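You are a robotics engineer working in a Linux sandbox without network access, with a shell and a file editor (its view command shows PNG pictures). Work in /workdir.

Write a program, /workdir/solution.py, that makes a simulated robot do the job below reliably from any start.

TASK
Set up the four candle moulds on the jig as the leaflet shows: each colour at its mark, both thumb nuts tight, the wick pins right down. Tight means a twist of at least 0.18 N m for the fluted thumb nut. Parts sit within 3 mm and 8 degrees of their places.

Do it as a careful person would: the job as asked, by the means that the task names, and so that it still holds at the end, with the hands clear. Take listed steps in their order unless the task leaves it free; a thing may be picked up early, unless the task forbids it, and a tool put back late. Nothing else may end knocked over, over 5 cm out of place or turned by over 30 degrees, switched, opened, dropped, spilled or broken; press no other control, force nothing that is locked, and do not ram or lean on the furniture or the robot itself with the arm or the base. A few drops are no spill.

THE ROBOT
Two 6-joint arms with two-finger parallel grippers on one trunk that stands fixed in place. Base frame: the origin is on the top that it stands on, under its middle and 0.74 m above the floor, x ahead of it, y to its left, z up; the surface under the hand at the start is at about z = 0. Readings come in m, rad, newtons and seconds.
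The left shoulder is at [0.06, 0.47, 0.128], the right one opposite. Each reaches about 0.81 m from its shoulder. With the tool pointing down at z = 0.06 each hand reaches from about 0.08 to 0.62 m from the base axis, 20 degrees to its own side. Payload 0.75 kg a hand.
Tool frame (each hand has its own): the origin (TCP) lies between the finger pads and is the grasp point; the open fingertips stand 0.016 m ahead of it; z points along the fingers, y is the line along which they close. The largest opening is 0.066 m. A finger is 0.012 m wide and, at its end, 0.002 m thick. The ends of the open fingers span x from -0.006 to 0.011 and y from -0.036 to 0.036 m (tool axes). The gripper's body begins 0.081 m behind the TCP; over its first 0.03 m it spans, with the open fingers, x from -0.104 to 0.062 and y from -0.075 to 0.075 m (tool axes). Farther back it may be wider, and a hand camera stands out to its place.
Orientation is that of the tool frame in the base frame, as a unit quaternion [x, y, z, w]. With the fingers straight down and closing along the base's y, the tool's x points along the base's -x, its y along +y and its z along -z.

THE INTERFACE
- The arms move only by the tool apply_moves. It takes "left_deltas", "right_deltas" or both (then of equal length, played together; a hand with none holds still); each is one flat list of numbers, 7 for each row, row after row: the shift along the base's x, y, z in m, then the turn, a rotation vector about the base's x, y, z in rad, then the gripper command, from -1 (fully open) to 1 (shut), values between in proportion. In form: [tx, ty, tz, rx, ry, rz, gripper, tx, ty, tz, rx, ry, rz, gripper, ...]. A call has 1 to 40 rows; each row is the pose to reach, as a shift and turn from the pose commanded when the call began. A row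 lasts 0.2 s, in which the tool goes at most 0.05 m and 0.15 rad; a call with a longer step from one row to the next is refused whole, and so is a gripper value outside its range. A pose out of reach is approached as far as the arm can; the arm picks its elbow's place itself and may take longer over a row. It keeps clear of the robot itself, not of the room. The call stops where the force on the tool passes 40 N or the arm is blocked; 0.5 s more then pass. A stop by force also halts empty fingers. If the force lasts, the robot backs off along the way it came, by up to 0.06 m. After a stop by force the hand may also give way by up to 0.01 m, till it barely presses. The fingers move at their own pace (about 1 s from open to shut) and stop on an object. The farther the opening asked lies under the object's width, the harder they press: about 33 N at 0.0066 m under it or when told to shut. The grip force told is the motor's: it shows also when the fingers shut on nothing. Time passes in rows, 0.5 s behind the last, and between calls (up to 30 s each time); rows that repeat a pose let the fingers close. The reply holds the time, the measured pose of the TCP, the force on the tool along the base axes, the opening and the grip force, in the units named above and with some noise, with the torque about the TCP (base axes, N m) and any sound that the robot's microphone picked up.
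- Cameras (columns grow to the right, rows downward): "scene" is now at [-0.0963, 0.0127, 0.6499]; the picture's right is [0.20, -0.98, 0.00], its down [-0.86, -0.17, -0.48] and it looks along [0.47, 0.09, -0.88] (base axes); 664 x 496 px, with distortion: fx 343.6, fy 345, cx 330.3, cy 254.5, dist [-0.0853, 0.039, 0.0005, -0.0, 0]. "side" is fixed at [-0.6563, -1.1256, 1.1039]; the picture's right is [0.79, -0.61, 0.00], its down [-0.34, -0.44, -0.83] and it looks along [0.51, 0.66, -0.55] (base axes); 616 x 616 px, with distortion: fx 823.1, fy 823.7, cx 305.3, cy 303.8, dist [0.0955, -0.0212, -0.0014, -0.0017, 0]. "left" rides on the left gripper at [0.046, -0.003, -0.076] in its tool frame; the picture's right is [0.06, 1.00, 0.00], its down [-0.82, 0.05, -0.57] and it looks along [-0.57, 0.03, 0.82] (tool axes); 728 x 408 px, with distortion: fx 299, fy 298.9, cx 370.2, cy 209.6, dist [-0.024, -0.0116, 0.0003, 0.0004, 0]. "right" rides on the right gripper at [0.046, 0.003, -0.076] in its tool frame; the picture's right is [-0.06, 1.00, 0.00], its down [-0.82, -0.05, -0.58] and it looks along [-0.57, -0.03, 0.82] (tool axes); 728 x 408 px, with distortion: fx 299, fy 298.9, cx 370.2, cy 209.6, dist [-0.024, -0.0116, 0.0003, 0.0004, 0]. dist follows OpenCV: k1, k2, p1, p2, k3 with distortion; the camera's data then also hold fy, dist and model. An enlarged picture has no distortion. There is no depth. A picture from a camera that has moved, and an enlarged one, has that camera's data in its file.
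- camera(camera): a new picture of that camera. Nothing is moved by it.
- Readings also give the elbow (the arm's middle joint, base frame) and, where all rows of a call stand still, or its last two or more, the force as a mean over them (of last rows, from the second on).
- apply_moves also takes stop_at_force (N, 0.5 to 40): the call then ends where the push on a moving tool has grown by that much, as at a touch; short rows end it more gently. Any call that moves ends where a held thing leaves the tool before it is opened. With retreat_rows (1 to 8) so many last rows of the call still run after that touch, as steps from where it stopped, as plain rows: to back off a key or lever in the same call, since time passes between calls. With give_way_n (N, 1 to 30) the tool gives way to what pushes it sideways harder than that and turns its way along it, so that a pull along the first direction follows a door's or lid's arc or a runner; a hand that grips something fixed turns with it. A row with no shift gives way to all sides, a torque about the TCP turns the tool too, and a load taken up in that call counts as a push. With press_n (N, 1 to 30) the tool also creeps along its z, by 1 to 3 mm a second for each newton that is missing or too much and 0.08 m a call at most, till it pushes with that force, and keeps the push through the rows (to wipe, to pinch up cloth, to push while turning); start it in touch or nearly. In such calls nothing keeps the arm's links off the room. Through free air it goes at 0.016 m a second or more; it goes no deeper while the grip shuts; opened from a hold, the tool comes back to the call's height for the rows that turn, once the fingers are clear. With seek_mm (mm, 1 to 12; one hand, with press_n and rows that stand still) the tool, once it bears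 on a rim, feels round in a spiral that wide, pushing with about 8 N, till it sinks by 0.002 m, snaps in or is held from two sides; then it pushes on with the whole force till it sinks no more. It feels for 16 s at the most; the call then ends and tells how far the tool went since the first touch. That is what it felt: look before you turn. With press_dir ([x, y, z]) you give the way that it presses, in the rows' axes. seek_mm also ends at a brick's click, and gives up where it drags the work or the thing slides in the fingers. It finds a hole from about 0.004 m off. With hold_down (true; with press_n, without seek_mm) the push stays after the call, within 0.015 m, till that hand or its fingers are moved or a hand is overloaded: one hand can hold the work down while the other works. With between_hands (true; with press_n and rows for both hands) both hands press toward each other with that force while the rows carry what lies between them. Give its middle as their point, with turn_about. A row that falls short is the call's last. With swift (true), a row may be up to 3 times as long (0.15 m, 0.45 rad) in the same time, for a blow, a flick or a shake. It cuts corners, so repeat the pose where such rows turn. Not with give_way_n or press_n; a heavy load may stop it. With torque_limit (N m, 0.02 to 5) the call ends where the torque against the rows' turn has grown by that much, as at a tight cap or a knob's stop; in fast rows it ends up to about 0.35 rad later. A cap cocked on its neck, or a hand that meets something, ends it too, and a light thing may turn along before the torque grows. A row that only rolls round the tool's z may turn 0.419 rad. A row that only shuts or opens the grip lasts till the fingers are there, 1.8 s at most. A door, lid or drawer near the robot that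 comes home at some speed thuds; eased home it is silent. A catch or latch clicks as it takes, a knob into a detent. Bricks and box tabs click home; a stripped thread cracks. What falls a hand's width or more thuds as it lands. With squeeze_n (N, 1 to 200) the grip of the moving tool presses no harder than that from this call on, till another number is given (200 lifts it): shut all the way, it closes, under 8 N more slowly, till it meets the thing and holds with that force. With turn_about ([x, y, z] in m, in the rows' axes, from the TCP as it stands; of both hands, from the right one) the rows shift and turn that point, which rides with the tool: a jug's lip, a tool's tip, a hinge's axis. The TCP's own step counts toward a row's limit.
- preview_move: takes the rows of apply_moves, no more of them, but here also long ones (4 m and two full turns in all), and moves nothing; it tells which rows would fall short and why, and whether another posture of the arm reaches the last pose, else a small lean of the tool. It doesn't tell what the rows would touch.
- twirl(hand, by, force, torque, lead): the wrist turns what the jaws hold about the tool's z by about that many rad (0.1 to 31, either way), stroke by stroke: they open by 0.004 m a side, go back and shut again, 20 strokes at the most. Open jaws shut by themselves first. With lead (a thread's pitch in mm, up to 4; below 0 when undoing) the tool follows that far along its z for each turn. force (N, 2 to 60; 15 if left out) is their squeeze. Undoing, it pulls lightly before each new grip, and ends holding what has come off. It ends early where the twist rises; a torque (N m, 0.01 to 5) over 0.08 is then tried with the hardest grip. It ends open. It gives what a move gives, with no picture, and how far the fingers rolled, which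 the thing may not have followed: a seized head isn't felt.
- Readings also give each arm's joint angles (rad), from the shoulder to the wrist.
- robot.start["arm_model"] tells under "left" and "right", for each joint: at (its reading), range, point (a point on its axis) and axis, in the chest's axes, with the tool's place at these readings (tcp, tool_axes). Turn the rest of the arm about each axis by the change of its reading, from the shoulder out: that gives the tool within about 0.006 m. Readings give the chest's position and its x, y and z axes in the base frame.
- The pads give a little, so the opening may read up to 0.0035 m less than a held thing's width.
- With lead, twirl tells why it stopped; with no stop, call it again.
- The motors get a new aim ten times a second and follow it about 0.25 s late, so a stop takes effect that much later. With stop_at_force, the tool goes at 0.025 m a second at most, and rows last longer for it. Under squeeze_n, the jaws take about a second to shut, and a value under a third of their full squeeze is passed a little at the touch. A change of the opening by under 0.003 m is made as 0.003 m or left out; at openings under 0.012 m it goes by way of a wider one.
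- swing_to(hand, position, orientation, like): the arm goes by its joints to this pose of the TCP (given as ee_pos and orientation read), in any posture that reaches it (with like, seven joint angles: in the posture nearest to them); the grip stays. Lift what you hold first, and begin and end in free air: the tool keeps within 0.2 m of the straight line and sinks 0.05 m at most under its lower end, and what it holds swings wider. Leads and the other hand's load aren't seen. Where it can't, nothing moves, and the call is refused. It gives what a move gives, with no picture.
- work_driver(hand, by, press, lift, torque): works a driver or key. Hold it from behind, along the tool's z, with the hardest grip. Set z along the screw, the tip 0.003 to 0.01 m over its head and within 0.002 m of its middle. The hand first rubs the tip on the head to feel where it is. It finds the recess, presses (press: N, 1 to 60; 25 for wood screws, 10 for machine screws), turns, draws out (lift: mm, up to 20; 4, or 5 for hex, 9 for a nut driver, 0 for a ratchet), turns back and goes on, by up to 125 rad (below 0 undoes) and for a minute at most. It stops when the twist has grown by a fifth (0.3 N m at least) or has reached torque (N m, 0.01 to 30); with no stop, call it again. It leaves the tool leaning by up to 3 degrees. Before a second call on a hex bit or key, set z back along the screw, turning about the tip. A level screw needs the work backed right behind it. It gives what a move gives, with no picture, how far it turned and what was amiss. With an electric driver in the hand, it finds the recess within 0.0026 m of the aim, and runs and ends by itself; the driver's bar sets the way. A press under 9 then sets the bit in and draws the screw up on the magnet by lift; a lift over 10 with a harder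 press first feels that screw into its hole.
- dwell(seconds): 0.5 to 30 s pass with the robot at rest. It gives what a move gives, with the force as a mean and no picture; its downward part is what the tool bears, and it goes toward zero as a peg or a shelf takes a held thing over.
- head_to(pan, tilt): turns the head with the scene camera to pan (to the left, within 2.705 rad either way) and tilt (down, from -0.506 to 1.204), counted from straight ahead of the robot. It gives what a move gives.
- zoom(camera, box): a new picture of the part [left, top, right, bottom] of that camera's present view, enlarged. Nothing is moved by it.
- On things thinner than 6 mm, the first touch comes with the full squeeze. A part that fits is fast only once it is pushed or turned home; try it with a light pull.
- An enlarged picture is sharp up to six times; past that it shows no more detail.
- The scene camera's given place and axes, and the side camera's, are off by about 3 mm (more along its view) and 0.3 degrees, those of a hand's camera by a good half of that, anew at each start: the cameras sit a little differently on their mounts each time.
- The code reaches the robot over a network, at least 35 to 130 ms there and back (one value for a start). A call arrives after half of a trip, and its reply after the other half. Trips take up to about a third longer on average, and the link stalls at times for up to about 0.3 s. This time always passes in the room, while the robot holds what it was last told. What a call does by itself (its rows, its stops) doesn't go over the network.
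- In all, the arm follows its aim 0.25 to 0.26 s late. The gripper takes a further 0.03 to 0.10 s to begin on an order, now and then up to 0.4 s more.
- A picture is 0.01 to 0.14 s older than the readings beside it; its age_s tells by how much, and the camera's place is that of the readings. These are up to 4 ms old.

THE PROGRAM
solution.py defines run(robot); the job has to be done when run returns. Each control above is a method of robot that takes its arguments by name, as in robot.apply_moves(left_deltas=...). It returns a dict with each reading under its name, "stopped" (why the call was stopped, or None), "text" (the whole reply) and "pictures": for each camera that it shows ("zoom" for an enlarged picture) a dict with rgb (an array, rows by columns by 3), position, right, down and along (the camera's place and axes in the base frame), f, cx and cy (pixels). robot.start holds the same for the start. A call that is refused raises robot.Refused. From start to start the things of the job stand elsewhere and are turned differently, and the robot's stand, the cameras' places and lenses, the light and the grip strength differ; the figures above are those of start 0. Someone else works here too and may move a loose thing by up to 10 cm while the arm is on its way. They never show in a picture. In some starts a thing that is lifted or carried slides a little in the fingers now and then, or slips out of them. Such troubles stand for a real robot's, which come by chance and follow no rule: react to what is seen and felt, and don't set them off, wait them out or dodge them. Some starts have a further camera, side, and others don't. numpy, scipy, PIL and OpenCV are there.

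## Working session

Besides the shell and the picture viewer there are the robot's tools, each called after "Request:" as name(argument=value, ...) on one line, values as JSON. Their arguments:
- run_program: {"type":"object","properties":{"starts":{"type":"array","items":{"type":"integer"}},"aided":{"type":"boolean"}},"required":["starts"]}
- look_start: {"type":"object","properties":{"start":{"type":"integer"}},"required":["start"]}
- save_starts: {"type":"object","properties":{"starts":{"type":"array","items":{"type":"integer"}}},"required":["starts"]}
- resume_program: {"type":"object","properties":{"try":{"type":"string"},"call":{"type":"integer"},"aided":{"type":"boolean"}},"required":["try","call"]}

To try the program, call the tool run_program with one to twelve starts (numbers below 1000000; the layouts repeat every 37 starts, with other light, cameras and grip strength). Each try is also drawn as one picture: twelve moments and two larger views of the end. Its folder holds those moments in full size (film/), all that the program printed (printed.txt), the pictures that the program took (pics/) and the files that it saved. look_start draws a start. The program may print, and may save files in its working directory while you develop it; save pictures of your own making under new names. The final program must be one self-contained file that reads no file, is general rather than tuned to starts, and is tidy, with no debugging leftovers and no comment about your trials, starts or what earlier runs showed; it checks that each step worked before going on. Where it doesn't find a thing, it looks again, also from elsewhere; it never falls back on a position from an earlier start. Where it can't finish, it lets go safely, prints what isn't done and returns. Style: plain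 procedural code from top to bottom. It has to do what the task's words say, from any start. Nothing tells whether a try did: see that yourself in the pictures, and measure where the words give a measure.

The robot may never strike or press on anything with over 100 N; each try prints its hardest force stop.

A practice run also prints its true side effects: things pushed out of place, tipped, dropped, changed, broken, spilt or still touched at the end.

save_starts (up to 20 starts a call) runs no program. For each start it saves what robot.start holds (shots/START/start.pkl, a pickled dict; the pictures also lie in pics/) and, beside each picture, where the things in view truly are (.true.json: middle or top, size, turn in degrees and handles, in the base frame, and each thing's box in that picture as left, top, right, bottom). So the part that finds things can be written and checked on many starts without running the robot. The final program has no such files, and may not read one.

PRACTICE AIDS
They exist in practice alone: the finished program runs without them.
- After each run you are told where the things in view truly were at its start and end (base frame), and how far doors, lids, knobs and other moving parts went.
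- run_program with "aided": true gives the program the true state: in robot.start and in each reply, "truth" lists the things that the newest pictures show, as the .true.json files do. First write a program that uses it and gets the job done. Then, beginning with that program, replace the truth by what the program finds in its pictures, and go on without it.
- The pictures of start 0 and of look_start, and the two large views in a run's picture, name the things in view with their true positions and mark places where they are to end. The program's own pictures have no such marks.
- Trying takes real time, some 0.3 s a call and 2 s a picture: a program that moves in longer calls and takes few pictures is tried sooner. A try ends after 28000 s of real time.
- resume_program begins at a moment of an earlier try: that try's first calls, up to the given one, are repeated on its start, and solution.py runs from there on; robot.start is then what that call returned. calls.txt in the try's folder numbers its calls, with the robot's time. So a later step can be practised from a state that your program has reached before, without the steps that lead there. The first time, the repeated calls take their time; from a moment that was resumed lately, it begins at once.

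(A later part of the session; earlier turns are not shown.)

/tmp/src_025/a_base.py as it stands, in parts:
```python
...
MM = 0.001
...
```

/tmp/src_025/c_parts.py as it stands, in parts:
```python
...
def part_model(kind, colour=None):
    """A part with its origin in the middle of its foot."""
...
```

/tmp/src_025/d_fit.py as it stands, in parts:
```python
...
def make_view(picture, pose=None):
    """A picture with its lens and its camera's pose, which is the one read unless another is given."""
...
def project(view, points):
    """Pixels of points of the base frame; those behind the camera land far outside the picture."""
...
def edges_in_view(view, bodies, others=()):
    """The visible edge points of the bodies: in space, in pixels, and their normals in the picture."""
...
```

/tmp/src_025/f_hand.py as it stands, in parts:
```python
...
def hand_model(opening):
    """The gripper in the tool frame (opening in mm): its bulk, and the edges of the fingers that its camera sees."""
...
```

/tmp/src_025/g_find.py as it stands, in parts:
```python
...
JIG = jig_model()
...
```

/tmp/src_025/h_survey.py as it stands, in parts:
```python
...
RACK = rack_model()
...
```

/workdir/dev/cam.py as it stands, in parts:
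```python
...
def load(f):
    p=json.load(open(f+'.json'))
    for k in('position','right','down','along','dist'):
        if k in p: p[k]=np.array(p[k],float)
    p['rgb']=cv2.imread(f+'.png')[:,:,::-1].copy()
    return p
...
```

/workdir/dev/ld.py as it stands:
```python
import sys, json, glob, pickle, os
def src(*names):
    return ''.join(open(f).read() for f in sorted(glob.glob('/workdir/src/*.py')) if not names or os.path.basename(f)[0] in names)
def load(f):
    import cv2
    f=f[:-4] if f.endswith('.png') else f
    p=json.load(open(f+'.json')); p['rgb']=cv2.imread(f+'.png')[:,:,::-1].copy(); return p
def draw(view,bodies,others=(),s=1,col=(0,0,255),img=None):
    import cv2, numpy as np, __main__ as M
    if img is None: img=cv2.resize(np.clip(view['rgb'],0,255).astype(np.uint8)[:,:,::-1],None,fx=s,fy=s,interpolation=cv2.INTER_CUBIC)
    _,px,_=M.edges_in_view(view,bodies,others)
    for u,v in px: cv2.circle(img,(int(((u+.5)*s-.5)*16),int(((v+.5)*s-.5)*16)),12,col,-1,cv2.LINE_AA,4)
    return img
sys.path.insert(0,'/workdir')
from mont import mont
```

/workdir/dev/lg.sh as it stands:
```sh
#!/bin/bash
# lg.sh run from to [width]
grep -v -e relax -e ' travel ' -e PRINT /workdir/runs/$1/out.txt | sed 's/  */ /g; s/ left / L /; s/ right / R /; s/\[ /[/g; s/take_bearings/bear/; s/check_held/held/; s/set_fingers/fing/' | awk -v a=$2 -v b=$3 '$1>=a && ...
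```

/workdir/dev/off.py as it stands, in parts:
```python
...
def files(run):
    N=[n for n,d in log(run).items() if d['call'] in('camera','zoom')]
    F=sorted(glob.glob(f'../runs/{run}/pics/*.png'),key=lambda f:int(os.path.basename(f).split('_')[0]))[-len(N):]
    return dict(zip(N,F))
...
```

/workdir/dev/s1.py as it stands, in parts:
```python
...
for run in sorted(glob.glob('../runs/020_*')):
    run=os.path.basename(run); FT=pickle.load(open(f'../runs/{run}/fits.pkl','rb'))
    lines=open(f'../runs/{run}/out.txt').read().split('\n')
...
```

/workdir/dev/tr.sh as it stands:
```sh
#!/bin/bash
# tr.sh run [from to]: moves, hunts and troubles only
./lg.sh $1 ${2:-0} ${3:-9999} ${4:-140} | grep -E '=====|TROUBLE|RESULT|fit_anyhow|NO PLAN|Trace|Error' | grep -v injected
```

View /tmp/a.png

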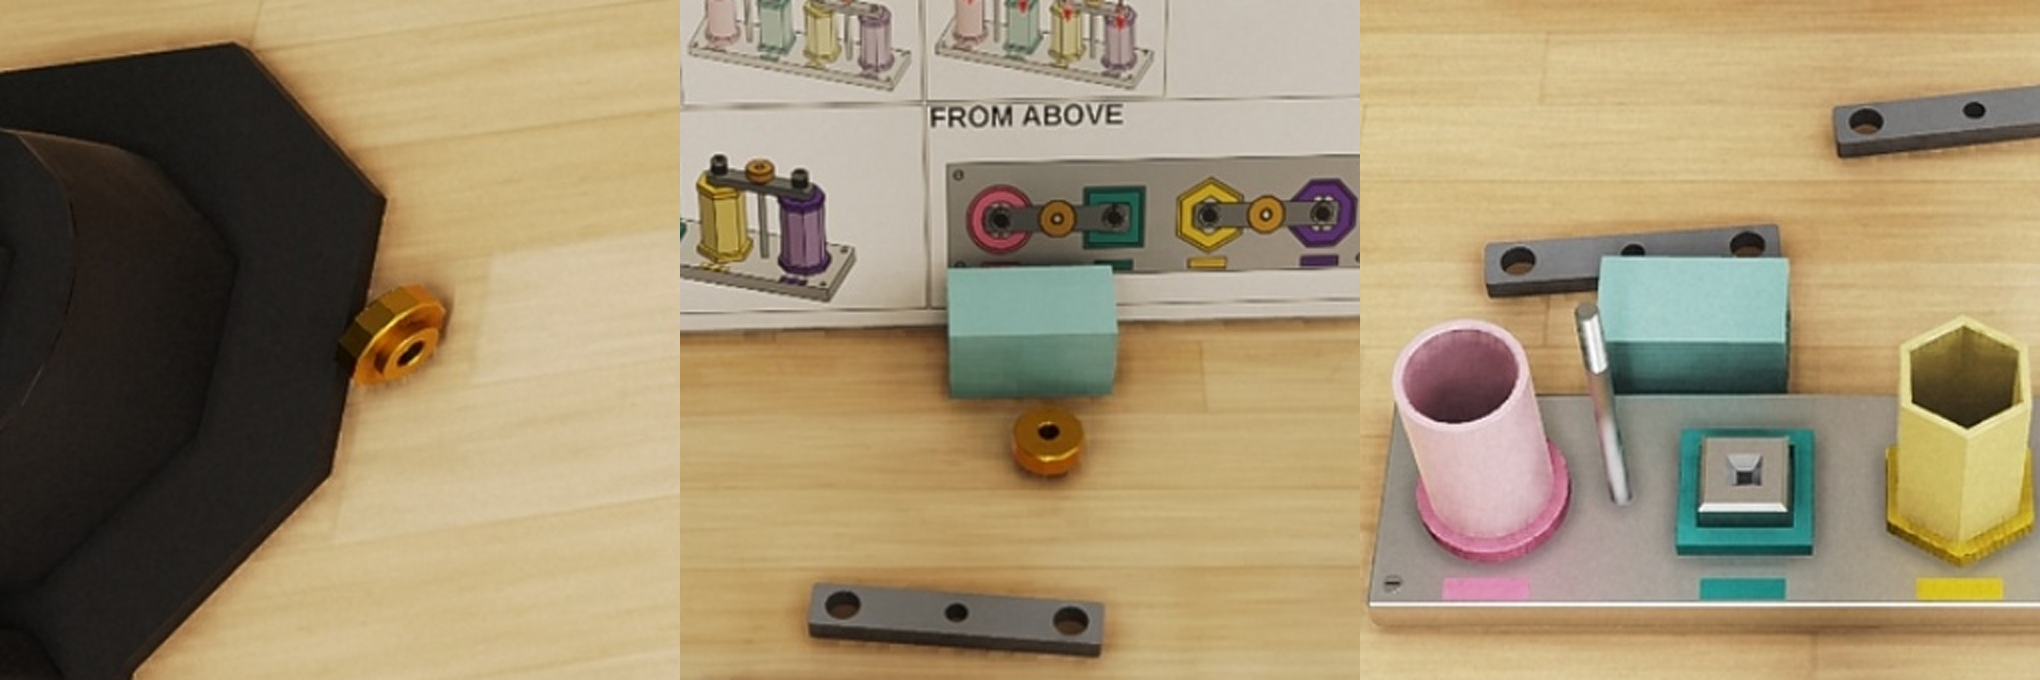

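```bash
cd /workdir/dev; bash tr.sh 025_start117 780 2000 | cut -c1-170; bash lg.sh 025_start117 940 1100 170 | grep -v -e 'bear' 
```

```text
796 1263 ===== nut -> L nut left 1.79 tilt 16.0 cant 0.0 head -58.6 40.8 at [446.0 35.8 0. ] to [292.9 284.4 111. ]
929 1451 ===== nut -> R nut L 8.23 tilt -32.0 cant 0.0 head 99.6 40.8 at [493.9 -19.4 0. ] to [291.8 118.5 111. ]
934 1459 TROUBLE Trouble('the nut is not where it was')
948 1470 ===== nut -> table R 11.15 tilt -8.0 cant 0.0 head -175.6 40.8 at [488.9 -73.8 0. ] to [115. 0. 0.]
964 1497 TROUBLE Trouble('the fingers have not closed on the nut')
999 1534 fit_anyhow nut 0.79 point [490.6 -74.0 8. ] [487.2 -74.5 7.0] lean 1.8 low -1.2
999 1534 ===== nut -> R nut right 14.95 tilt -24.0 cant 0.0 head -49.4 40.8 at [487.2 -74.5 0. ] to [291.8 118.5 111. ]
1031 1571 TROUBLE Trouble('the R arm does not reach that far')
1054 1594 ===== nut -> R nut L 0.14 tilt -0.0 cant 0.0 head -60.0 40.8 at [99.8 -44.9 -0. ] to [291.8 118.5 111. ]
1126 1664 TROUBLE Trouble('the nut has turned too far in the fingers')
1168 1706 fit_anyhow nut 0.94 point [121.4 -38.5 5. ] [118.4 -38.8 8.5] lean 0.3 low 0.3
1168 1706 ===== nut -> R nut L 0.12 tilt -0.0 cant 0.0 head -94.8 40.8 at [118.4 -38.8 0. ] to [291.8 118.5 111. ]
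1232 1778 TROUBLE Trouble('the nut has turned too far in the fingers')
1275 1828 fit_anyhow nut 0.90 point [181.4 6.5 5. ] [179.4 5.6 9.2] lean 1.9 low 0.9
1275 1828 ===== nut -> R nut L 0.10 tilt -0.0 cant 0.0 head -68.3 40.8 at [179.4 5.6 0. ] to [291.8 118.5 111. ]
1367 1920 TROUBLE Trouble('the R nut does not go in')
1411 1971 fit_anyhow nut 0.94 point [112.4 54.5 5. ] [109.6 52.1 8.0] lean 2.1 low -0.3
1411 1971 ===== nut -> R nut L 0.10 tilt -0.0 cant 0.0 head -86.8 40.8 at [109.6 52.1 0. ] to [291.8 118.5 111. ]
1500 2060 TROUBLE Trouble('the R nut does not go in')
1543 2111 fit_anyhow nut 0.91 point [127.4 6.5 5. ] [125.7 4.6 8.8] lean 1.7 low 0.5
1543 2111 ===== nut -> R nut L 0.10 tilt -0.0 cant 0.0 head -84.6 40.8 at [125.7 4.6 0. ] to [291.8 118.5 111. ]
1707 2332 ===== pin -> pink pin L 15.58 tilt -48.0 cant 0.0 head 104.7 29.6 at [428. -49.9 4.5 ] to [293.2 329.4 22. ]
1736 2389 ===== pin -> teal pin L 15.81 tilt -48.0 cant 0.0 head 134.7 29.6 at [427.8 -89.9 4.5 ] to [292.6 239.4 22. ]
1774 2468 ===== pin -> yellow pin R 17.82 tilt -48.0 cant 0.0 head 134.7 29.6 at [427.6 -129.9 4.5 ] to [292.1 163.5 22. ]
1791 2511 bring_over raised TimeoutError('dev limit')
948 1470 survey missing []
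948 1470 ===== nut -> table R 11.15 tilt -8.0 cant 0.0 head -175.6 40.8 at [488.9 -73.8 0. ] to [115. 0. 0.]
952 1484 measure R nut 0.97/1 arm [1.0 -0.1 0.9 0.0 -0.1 0.0] part [487.6 -74.0 0.6] 95.4 0.1
953 1485 glide R moved [3.24 2.0 -59.7] off [-1.4 0.7 -1.2 0.0 0.1 0.0] F [2.0, 1.6, 3.9] w 40.3
954 1485 measure R nut 0.76/1 arm [0.0 -0. 1.5 0.0 0.0 0.0] part [487.1 -73.7 0.5] 94.8 0.1
955 1487 glide R moved [3.34 2.6 -5.3] off [-0.2 2.7 14.2 0.8 -0.8 0.1] F [0.6, 2.3, 18.8] w 40.3
956 1488 glide R moved [-1.15 -2.8 -0.4] off [0.0 0.0 3.8 0.0 -0.0 -0.0] F [-13.7, -12.0, 0.3] w 40.3
957 1489 glide R moved [0.7 1.64 0.3 ] off [-0.6 1.5 14.0 0.7 -0.5 0.0] F [-0.4, 2.1, 17.4] w 40.3
958 1490 glide R moved [-0.9 -2.03 -0.3] off [-0.1 -0.3 3.7 0.0 -0.1 -0.0] F [-12.7, -12.0, 1.0] w 40.3
959 1491 glide R moved [1.92 2.3 0.4] off [0.3 1.8 14.1 1. -0.7 0.0] F [-4.2, -1.8, 15.7] w 40.3
960 1492 glide R moved [-1.1 -2.04 -0.2] off [0.6 -0.0 3.9 0.2 -0.1 -0.0] F [-11.9, -10.6, 1.7] w 40.3
961 1493 glide R moved [1.29 1.6 0.0] off [0.5 1.4 13.8 0.7 -0.6 0.0] F [6.3, 9.1, 19.4] w 40.3
963 1495 fing R 44.30 w 44.4 N 0.0 moved [-0.9 -0.0 0.4 0.2 0.1 -0.0]
964 1497 glide R moved [-11.88 -3.3 72.1] off [-0.8 -1.2 -0.3 -0.2 0.3 -0.0] F [1.9, 1.2, -5.5] w 44.4
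964 1497 TROUBLE Trouble('the fingers have not closed on the nut')
966 1500 regain_command R True [-0.11 0.0 -0.3 -0.0 0.0 0.0]
979 1509 survey missing ['nut']
993 1522 look_down_on [493.41 -74.5 5. ] ('right', array([491.7, -385.9 , 230.7]))
998 1534 look_down_on [490.67 -74.0 8. ] ('right', array([491.7, -121.0, 280.3]))
999 1534 fit_anyhow nut 0.79 point [490.6 -74.0 8. ] [487.2 -74.5 7.0] lean 1.8 low -1.2
999 1534 examine nut [493.41 -74.5 5. ] [487.2 -74.5 7.9 ] lean 0.0 low -0.2
999 1534 hunt nut False [487.29 -74.5 7.9 ] lean 0.0 low -0.2
999 1534 ===== nut -> R nut right 14.95 tilt -24.0 cant 0.0 head -49.4 40.8 at [487.2 -74.5 0. ] to [291.8 118.5 111. ]
1001 1541 measure R nut 0.97/1 arm [0.0 -0.5 0.2 -0.0 -0.0 -0.0] part [487.3 -74.2 -0.2] -139.0 0.0
1002 1543 glide R moved [-7.72 12.4 -30.5] off [-0.2 -0.4 -1.2 -0.0 -0.2 0.1] F [-19.9, -13.0, -0.4] w 40.8
1003 1543 measure R nut 0.87/1 arm [-0.0 -0.0 0.1 -0. -0. 0.0] part [487.6 -74.1 -0.4] -140.4 0.0
1004 1544 glide R moved [-6.26 6.7 -15.9] off [-1.1 -0.2 2.5 -0.1 0.0 0.2] F [8.0, 4.6, -3.8] w 40.8
1005 1545 glide R moved [4.31 -2.2 9.1 ] off [0.6 0.7 2.5 0.0 -0.2 -0.1] F [-7.7, -5.3, -2.3] w 40.8
1006 1546 glide R moved [-4.38 2.3 -13.6] off [-1.1 -0.0 -1.9 -0.0 0.0 0.1 ] F [2.4, 2.1, 4.0] w 40.8
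1007 1547 glide R moved [5.15 -1.9 17.2] off [1.4 1.1 6.1 0.0 -0.4 0.0] F [-14.1, -9.4, -2.1] w 40.8
1008 1548 glide R moved [-5.15 2.4 -16.5] off [-1.1 0.5 -1.2 -0.0 0.1 -0. ] F [3.0, 1.8, 2.7] w 40.8
1009 1549 glide R moved [4.05 -2.0 12.4 ] off [0.3 1.5 1.9 -0.0 -0.2 0.0] F [-0.9, 0.0, -5.4] w 40.8
1010 1550 glide R moved [-3.27 2.3 -10.9] off [-0.3 0.8 0.2 -0.0 0.1 -0.1] F [2.1, 1.7, 3.6] w 40.8
1012 1552 fing R 0.00 w 28.6 N 32.6 moved [0.4 0.1 0.2 -0.1 -0.0 0.0]
1014 1553 held R 0.91/1 change [-0.3 -0.3 1.1 -0.1 -0.6 0.7 ] foot [-3.8 -0.3 21.7] axis [23.8 0.1 -52.1]
1016 1558 held R 0.87/1 change [0.5 0.2 0.3 0.8 1.1 0.3] foot [-3.3 -0.0 22.1 ] axis [22.7 1.0 -52.5]
1016 1558 look_ahead R nut held off [-0.39 1.5 49.1 2.2 0.0 0.2]
1017 1560 bring_over 6.70 tool [292.1 112.9 132.3] tilt -24.5 head -89.6 q [1.1 0.7 0.7 0.2 1.2 2.6]
1018 1560 held R 0.77/1 change [0.1 -0.1 -0.0 0.3 0.4 0.0] foot [-3.1 -0.2 22.0] axis [22.4 1.4 -52.7]
1018 1560 look_ahead R nut held off [0.34 1.4 31.5 1.6 -0.2 0.0]
1019 1561 glide R moved [0.73 -1.2 -6.5] off [0.9 -0.4 -3.1 -0.2 -0.1 -0.0] F [-9.8, -21.2, -6.8] w 28.3
1020 1561 held R 0.83/1 change [0.0 -0.1 -0.1 0.2 0.1 0.1 ] foot [-3.1 -0.3 21.9] axis [22.3 1.7 -52.7]
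1020 1561 look_ahead R nut held off [1.35 -0.5 24.7 -0.1 0.1 0.0]
1021 1562 glide R moved [-0.78 0.4 -5.8] off [0.6 -0.0 -3.5 -0.3 0.2 -0.0] F [11.7, 23.3, 4.8] w 28.3
1022 1563 glide R moved [-1.88 -4.0 4.2] off [-1.0 -1.7 -4.8 -0.5 0.3 0.0] F [3.1, 7.3, -3.0] w 28.3
1023 1564 glide R moved [2.3 4.06 -1.7] off [1.0 -0.0 -1. 0.0 -0.0 -0.0] F [-8.9, -18.4, -5.1] w 28.3
1024 1565 glide R moved [-1.63 -2.6 5. ] off [-0.4 -0.3 -1.5 -0.4 0.1 0.2 ] F [2.9, 8.7, -3.4] w 28.3
1025 1566 glide R moved [1.13 1.3 -6.9] off [0.5 -1.3 -2.9 -0.1 0.1 -0.1] F [-1.5, -5.4, 1.1] w 28.3
1026 1567 glide R moved [-0.22 -1.3 4.9] off [0.5 -0.3 -3.5 -0.3 0.1 -0.0] F [0.8, 3.3, -6.4] w 28.3
1027 1568 glide R moved [0.18 3.8 0.4] off [0.5 1.1 2.4 0.6 -0.1 -0.0] F [0.9, 0.0, 4.3] w 28.3
1028 1570 glide R moved [-0.75 -0.5 -7.4] off [-0.2 0.6 5.5 0.7 -0.0 -0.1] F [11.0, 25.2, 6.0] w 28.3
1029 1570 held R 0.85/1 change [0.1 -0.0 -0.2 -0. 0.3 -0.0] foot [-2.9 -0.3 21.7] axis [22.0 1.7 -52.8]
1029 1570 look_ahead R nut held off [-0.44 0.7 18.5 0.9 0.0 -0.1]
1029 1570 enter False
1031 1571 held R 0.84/1 change [-0.9 -0. 1.6 -0.2 1.3 0.6] foot [-3.9 -0.3 23.3] axis [20.7 1.7 -53.3]
1031 1571 look_ahead R nut held off [0.08 1.0 33.3 2.3 -0.0 -0.6]
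1031 1571 glide raised Trouble('the R arm does not reach that far')
1031 1571 enter raised Trouble('the R arm does not reach that far')
1031 1571 TROUBLE Trouble('the R arm does not reach that far')
1032 1571 held R 0.84/1 change [0.0 0.0 0.2 -0.2 0.7 0.2] foot [-3.8 -0.3 23.6] axis [20.1 1.5 -53.6]
1035 1579 held R 0.93/1 change [0.4 -0.0 1.0 0.0 1.1 -0.5 ] foot [-3.4 -0.4 24.7 ] axis [19.0 1.4 -54.0]
1035 1579 look_ahead R nut held off [-192.1 -164.13 54.7 -0.9 1.0 0.8]
1036 1582 bring_over 1.33 tool [102.4 -41.0 23.4] tilt -20.5 head 62.1 q [1.3 0.5 1.4 0.1 1.4 0.3 ]
1037 1582 held R 0.96/1 change [0.1 -0.0 0.6 0.0 1.4 -0.2] foot [-3.3 -0.4 25.3] axis [17.7 1.4 -54.4]
1038 1584 glide R moved [0.19 0.3 -20.3] off [-0.0 0.2 2.4 -0.5 0.2 -0.0] F [1.1, 5.9, 11.9] w 28.3
1040 1586 fing R 41.30 w 41.3 N 0.1 moved [-0.0 0.5 -0.0 0.1 -0. -0.0]
1054 1594 survey missing []
1054 1594 ===== nut -> R nut L 0.14 tilt -0.0 cant 0.0 head -60.0 40.8 at [99.8 -44.9 -0. ] to [291.8 118.5 111. ]
1057 1605 measure L nut 0.84/1 arm [-0.0 -0.0 0. -0. 0.0 -0.0] part [100.0 -45. -0.0] -149.8 0.0
1058 1606 glide L moved [2.19 1.7 -33.5] off [0.2 0.6 0.4 -0.1 0.1 -0.3] F [-0.5, -2.6, 5.4] w 41.3
1059 1606 measure L nut 0.79/1 arm [0.0 0.0 0.0 0.0 -0.0 -0. ] part [99.7 -45.1 -0.0] -148.8 0.0
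1060 1608 glide L moved [-0.61 -1.0 -20.3 ] off [-0.0 -0.3 -1.2 -0.2 0.1 -0.4 ] F [1.6, -3.1, 4.4] w 41.3
1061 1609 glide L moved [0.4 1.82 9.8 ] off [0.3 1.5 -1.4 0.1 0.0 -0.0] F [1.3, -0.1, -6.1] w 41.3
1062 1610 glide L moved [-1.66 -0.3 -10.2] off [-1.3 1.1 -1.7 0.0 -0.0 0.4] F [0.7, -2.6, 4.5] w 41.3
1063 1611 glide L moved [0.86 -0.9 10.3] off [-0.4 0.2 -1.3 0.3 0.0 -0.0] F [-0.5, 0.2, -7.6] w 41.3
1064 1612 glide L moved [0.32 -0.5 -9.7] off [-0.1 -0.3 -1.0 0.2 -0.0 -0.1] F [0.3, -2.5, 4.7] w 41.3
1066 1614 fing L 0.00 w 28.3 N 33.0 moved [-0.1 -0.2 -0.1 -0.0 0.0 0.0]
1068 1614 held L 0.88/1 change [-0.1 0.0 -0.0 0.4 -0.0 -0.2] foot [1.6 0.0 17.6] axis [0.1 0.4 -57.3 ]
1070 1619 held L 0.81/1 change [0.6 -0.1 -0.5 0.9 4.4 0.2] foot [2.3 -0.1 17.1] axis [-4.2 1.3 -57.1]
1070 1619 look_ahead R nut held off [-2.46 2.4 54.1 4.6 0.5 -0.3]
1071 1621 bring_over 0.09 tool [291.6 116.7 128.6] tilt -0.1 head -90.6 q [-0.9 0.1 1.5 -0.0 1.3 0.6]
1072 1621 held L 0.78/1 change [0.5 -0.0 -0.4 -0.1 1. 0.2] foot [2.8 -0.1 16.7 ] axis [-5.2 1.1 -57.0]
1072 1621 look_ahead R nut held off [0.09 0.7 33.8 1.5 0.0 -0.5]
1073 1622 glide L moved [-0.31 0. -5.3] off [-0.2 0.3 0.5 0.1 0.0 -0.0] F [7.0, -12.1, 1.6] w 28.3
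1074 1622 held L 0.84/1 change [-0.0 -0.0 0.1 0.5 -0.0 -0.2] foot [2.8 -0.1 16.9 ] axis [-5.2 1.7 -57.0]
1074 1622 look_ahead R nut held off [-0.16 0.3 28.1 0.1 0.6 0.1]
1075 1623 glide L moved [-0.23 -0.8 -4.4] off [-0.1 -0.5 1.1 -0.1 0.1 0.2] F [3.6, -4.1, 3.2] w 28.3
1076 1624 glide L moved [-0.44 -2.1 -6.2] off [-0.6 -2.6 5.4 -0.7 -0.4 -0.2] F [2.9, -6.9, 15.7] w 28.3
1077 1624 held L 0.88/1 change [1.0 -0.0 -1.4 -0.1 9.8 0.4] foot [3.8 -0.2 15.4] axis [-14.9 1.5 -55.2]
1077 1624 look_ahead R nut held off [-0.75 -1.9 18.4 9.1 -0.7 -0.3]
1077 1624 enter False
1079 1626 held L 0.86/1 change [0.4 0.0 -0.3 -0.1 1.5 -0.0] foot [4.3 -0.1 15.1] axis [-16.4 1.4 -54.8]
1079 1626 look_ahead R nut held off [-0.89 -0.7 38.7 10.8 -0.8 -0.0]
1081 1628 held L 0.85/1 change [0.0 0.0 0.0 -0.1 0.2 -0.0] foot [4.3 -0.1 15.1] axis [-16.7 1.2 -54.7]
1081 1628 look_ahead R nut held off [0.52 1.8 53.5 0.3 0.0 0.4 ]
1082 1629 bring_over 1.01 tool [291.6 118.7 126.7] tilt 16.7 head -90.3 q [-0.9 0.0 1.7 -0.1 1.1 0.7]
1083 1629 held L 0.91/1 change [0.1 0.0 -0.2 -0.0 0.1 -0. ] foot [4.4 -0.1 14.9] axis [-16.8 1.2 -54.7]
1083 1629 look_ahead R nut held off [-0.48 0.5 36.4 0.1 -0.1 -0.2]
1084 1631 glide L moved [-0.05 -0.0 -8.9] off [-0.5 0.3 -0.5 0.1 -0.1 -0.2] F [0.1, -0.3, 4.4] w 28.3
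1085 1631 held L 0.89/1 change [-0.0 -0.0 -0. 0.0 -0.0 -0.0] foot [4.4 -0.1 14.9] axis [-16.8 1.3 -54.7]
1085 1631 look_ahead R nut held off [-0.64 0.2 27.5 0.0 -0.0 -0.2]
1086 1632 glide L moved [0.95 -0.1 -5.4] off [0.3 0.0 -0.3 0.0 -0.1 -0.0] F [0.5, -1.6, 4.8] w 28.3
1087 1633 glide L moved [-0.9 -1.35 -4.8] off [-0.6 -1.3 5.2 -0.7 -0.2 -0.1 ] F [-0.4, -0.8, 14.5] w 28.3
1088 1633 held L 0.92/3 change [1.5 -0.0 -2.0 0.1 12.5 0.0] foot [5.9 -0.1 12.8] axis [-28.3 1.4 -49.8 ]
1088 1633 look_ahead R nut held off [-0.54 0.7 18.7 11.7 -0.1 0.1]
1088 1633 enter False
1090 1635 held L 0.91/1 change [0.0 -0. 0.1 0.0 0.5 0.0] foot [6.0 -0.1 13.0] axis [-28.8 1.4 -49.5]
1090 1635 look_ahead R nut held off [-0.92 1.3 37.5 12.6 0.1 0.2]
1092 1638 held L 0.90/1 change [-0.1 0.0 0.2 -0.1 -0.1 0.1] foot [5.8 -0.1 13.3] axis [-28.6 1.2 -49.5]
1092 1638 look_ahead R nut held off [0.7 0.29 53.9 0.2 -0.2 -0.2]
1093 1639 bring_over 2.93 tool [291.6 119.8 125.2] tilt 30.1 head -90.8 q [-0.8 -0.0 1.9 -0.4 0.8 0.9]
1094 1639 held L 0.90/1 change [-0.0 0.0 0.0 -0.0 0.0 0.0] foot [5.8 -0.0 13.3] axis [-28.7 1.1 -49.5]
1094 1639 look_ahead R nut held off [0.62 1.4 37.2 0.1 -0.3 -0.0]
1095 1640 glide L moved [-0.97 -1.0 -9.5] off [0.3 0.3 -0.2 0.0 -0.3 0.0] F [2.8, -0.7, 5.8] w 28.3
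1096 1640 held L 0.90/1 change [0.0 -0.0 -0.0 0.0 -0.0 -0. ] foot [5.8 -0.0 13.3] axis [-28.6 1.1 -49.6 ]
1096 1640 look_ahead R nut held off [-0.07 0.3 27.8 -0.1 -0.3 0.0]
1097 1642 glide L moved [-0.37 -0.8 -5.4] off [0.2 -0.4 -0.1 0.1 0.2 -0.0] F [-0.7, -0.2, 4.0] w 28.3
1098 1643 glide L moved [-0.04 -0.2 -5.8] off [0.2 -0.6 4.4 -0.5 -0.0 0.0] F [0.2, 1.2, 11.2] w 28.3
1099 1643 held L 0.85/3 change [0.8 -0.0 -1.7 -0.1 9.1 -0.7] foot [6.7 -0.1 11.5] axis [-36.1 1.4 -44.4]
1099 1643 look_ahead R nut held off [-0.66 1.0 17.7 8.5 0.1 1.0]
1099 1643 enter False
```

```bash
cd /workdir/dev; cat r1.py; cat > w2.py <<'E'
from off import *
import sys
run=sys.argv[1]; F=pickle.load(open(f'../runs/{run}/fits.pkl','rb'))
def model_of(nm,w):
    return JIG if nm[0]=='jig' else RACK if nm[0]=='rack' else hand_model(round(w/MM)) if nm[0]=='hand' else part_model(*nm)
ims=[]
for n in map(int,sys.argv[2:]):
    fs=[f for f in F if f['n']==n]; pic=load(files(run)[n]); S=7
    held=[f for f in fs if f['tag']=='held']; v=make_view(pic)
    if held: v['pose']=held[0]['pose']; c=project(v,held[0]['bodies'][0][1][:3,3])
    else: c=np.array([370,250.])
    x0,y0=int(c[0]-45),int(c[1]-50)
    raw=cv2.resize(np.ascontiguousarray(v['rgb'][y0:y0+100,x0:x0+90]),None,fx=S,fy=S,interpolation=cv2.INTER_CUBIC).clip(0,255).astype(np.uint8); im=raw.copy()
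    for f in fs:
        v['pose']=f['pose']; B=[(model_of(m,f['width']),p) for m,p in f['bodies']]; O=[(model_of(m,f['width']),p) for m,p in f['others']]
        _,px,_=edges_in_view(v,B,O)
        for u in (px-[x0,y0]+0.5)*S: cv2.circle(im,(int(u[0]),int(u[1])),2,(255,0,0) if f['tag']=='held' else (0,255,0),-1)
    ims.append(np.vstack([raw,im]))
cv2.imwrite('/tmp/a.png',np.hstack(ims)[:,:,::-1])
E
python3 w2.py 025_start117 1072 1074 1077
```

```text
from off import *
import sys, time
def any_case(run,n):
    state(run,n); d=pickle.load(open(f'../runs/{run}/any_{n}.pkl','rb'))
    views=[dict(v,rgb=cv2.imdecode(v['jpg'],1)[:,:,::-1].astype(np.float32),cache={}) for v in d['views']]
    parts[d['index']]['pose']=None; parts[d['index']]['seat']=None
    return parts[d['index']],views,d['point'],d['res']
def draw(view,part,pose,others=()):
    im=view['rgb'].astype(np.uint8).copy()
    _,px,_=edges_in_view(view,[(part['model'],pose)],others)
    for p in px: cv2.circle(im,(int(round(p[0])),int(round(p[1]))),0,(255,0,0),-1)
    return im
if __name__=='__main__':
    run='023_start86'; rows=[]
    for n in (562,571,649):
        part,views,point,res=any_case(run,n)
        heart,extent,slack=scope_of(part); grain=np.clip(extent/60,0.7*MM,1.1*MM)
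        patches=[patch_of(v,point,extent+slack,grain/2) for v in views]
        row=[draw(p,part,res[1]) for p in patches]
        if n<600:
            T=make_pose([0.443,0.02,0.01],rot_z(-83*DEG)@rot_of([90*DEG,0,0])); T=shifted(T,np.array([0.443,0.02,0.01])-middle_of(part['model'],T))
            T=fit_edges(patches,[(part['model'],T)],[4*MM]*3+[5*DEG]*3,(),carry(T,heart),(20,14,10,8,6,4,3,3))[0]@T
            fits=[fit_edges([p],[(part['model'],T)],[1.5*MM]*3+[DEG]*3,(),carry(T,heart),(4,2,2)) for p in patches]
            print(n,middle_of(part['model'],T)*1000,lean_of(T)/DEG,yaw_of(T)/DEG,[f[1] for f in fits],[colour_match(p,part['hue'],part['model'],f[0]@T,[]) for p,f in zip(patches,fits)],[evidence(p,(part['model'],f[0]@T)) for p,f in zip(patches,fits)])
            row+=[draw(p,part,f[0]@T) for p,f in zip(patches,fits)]
        else: row+=[likeness(p,'iron')[...,None].repeat(3,2)*255 for p in patches]
        T=res[1]; fits=[fit_edges([p],[(part['model'],T)],[1.5*MM]*3+[DEG]*3,(),carry(T,heart),(4,2,2)) for p in patches]
        print('  found',res[0],[f[1] for f in fits],[colour_match(p,part['hue'],part['model'],f[0]@T,[]) for p,f in zip(patches,fits)],[evidence(p,(part['model'],f[0]@T)) for p,f in zip(patches,fits)])
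        rows.append(np.hstack(row))
    cv2.imwrite('../pics/a.png',np.vstack(rows)[:,:,::-1])
```

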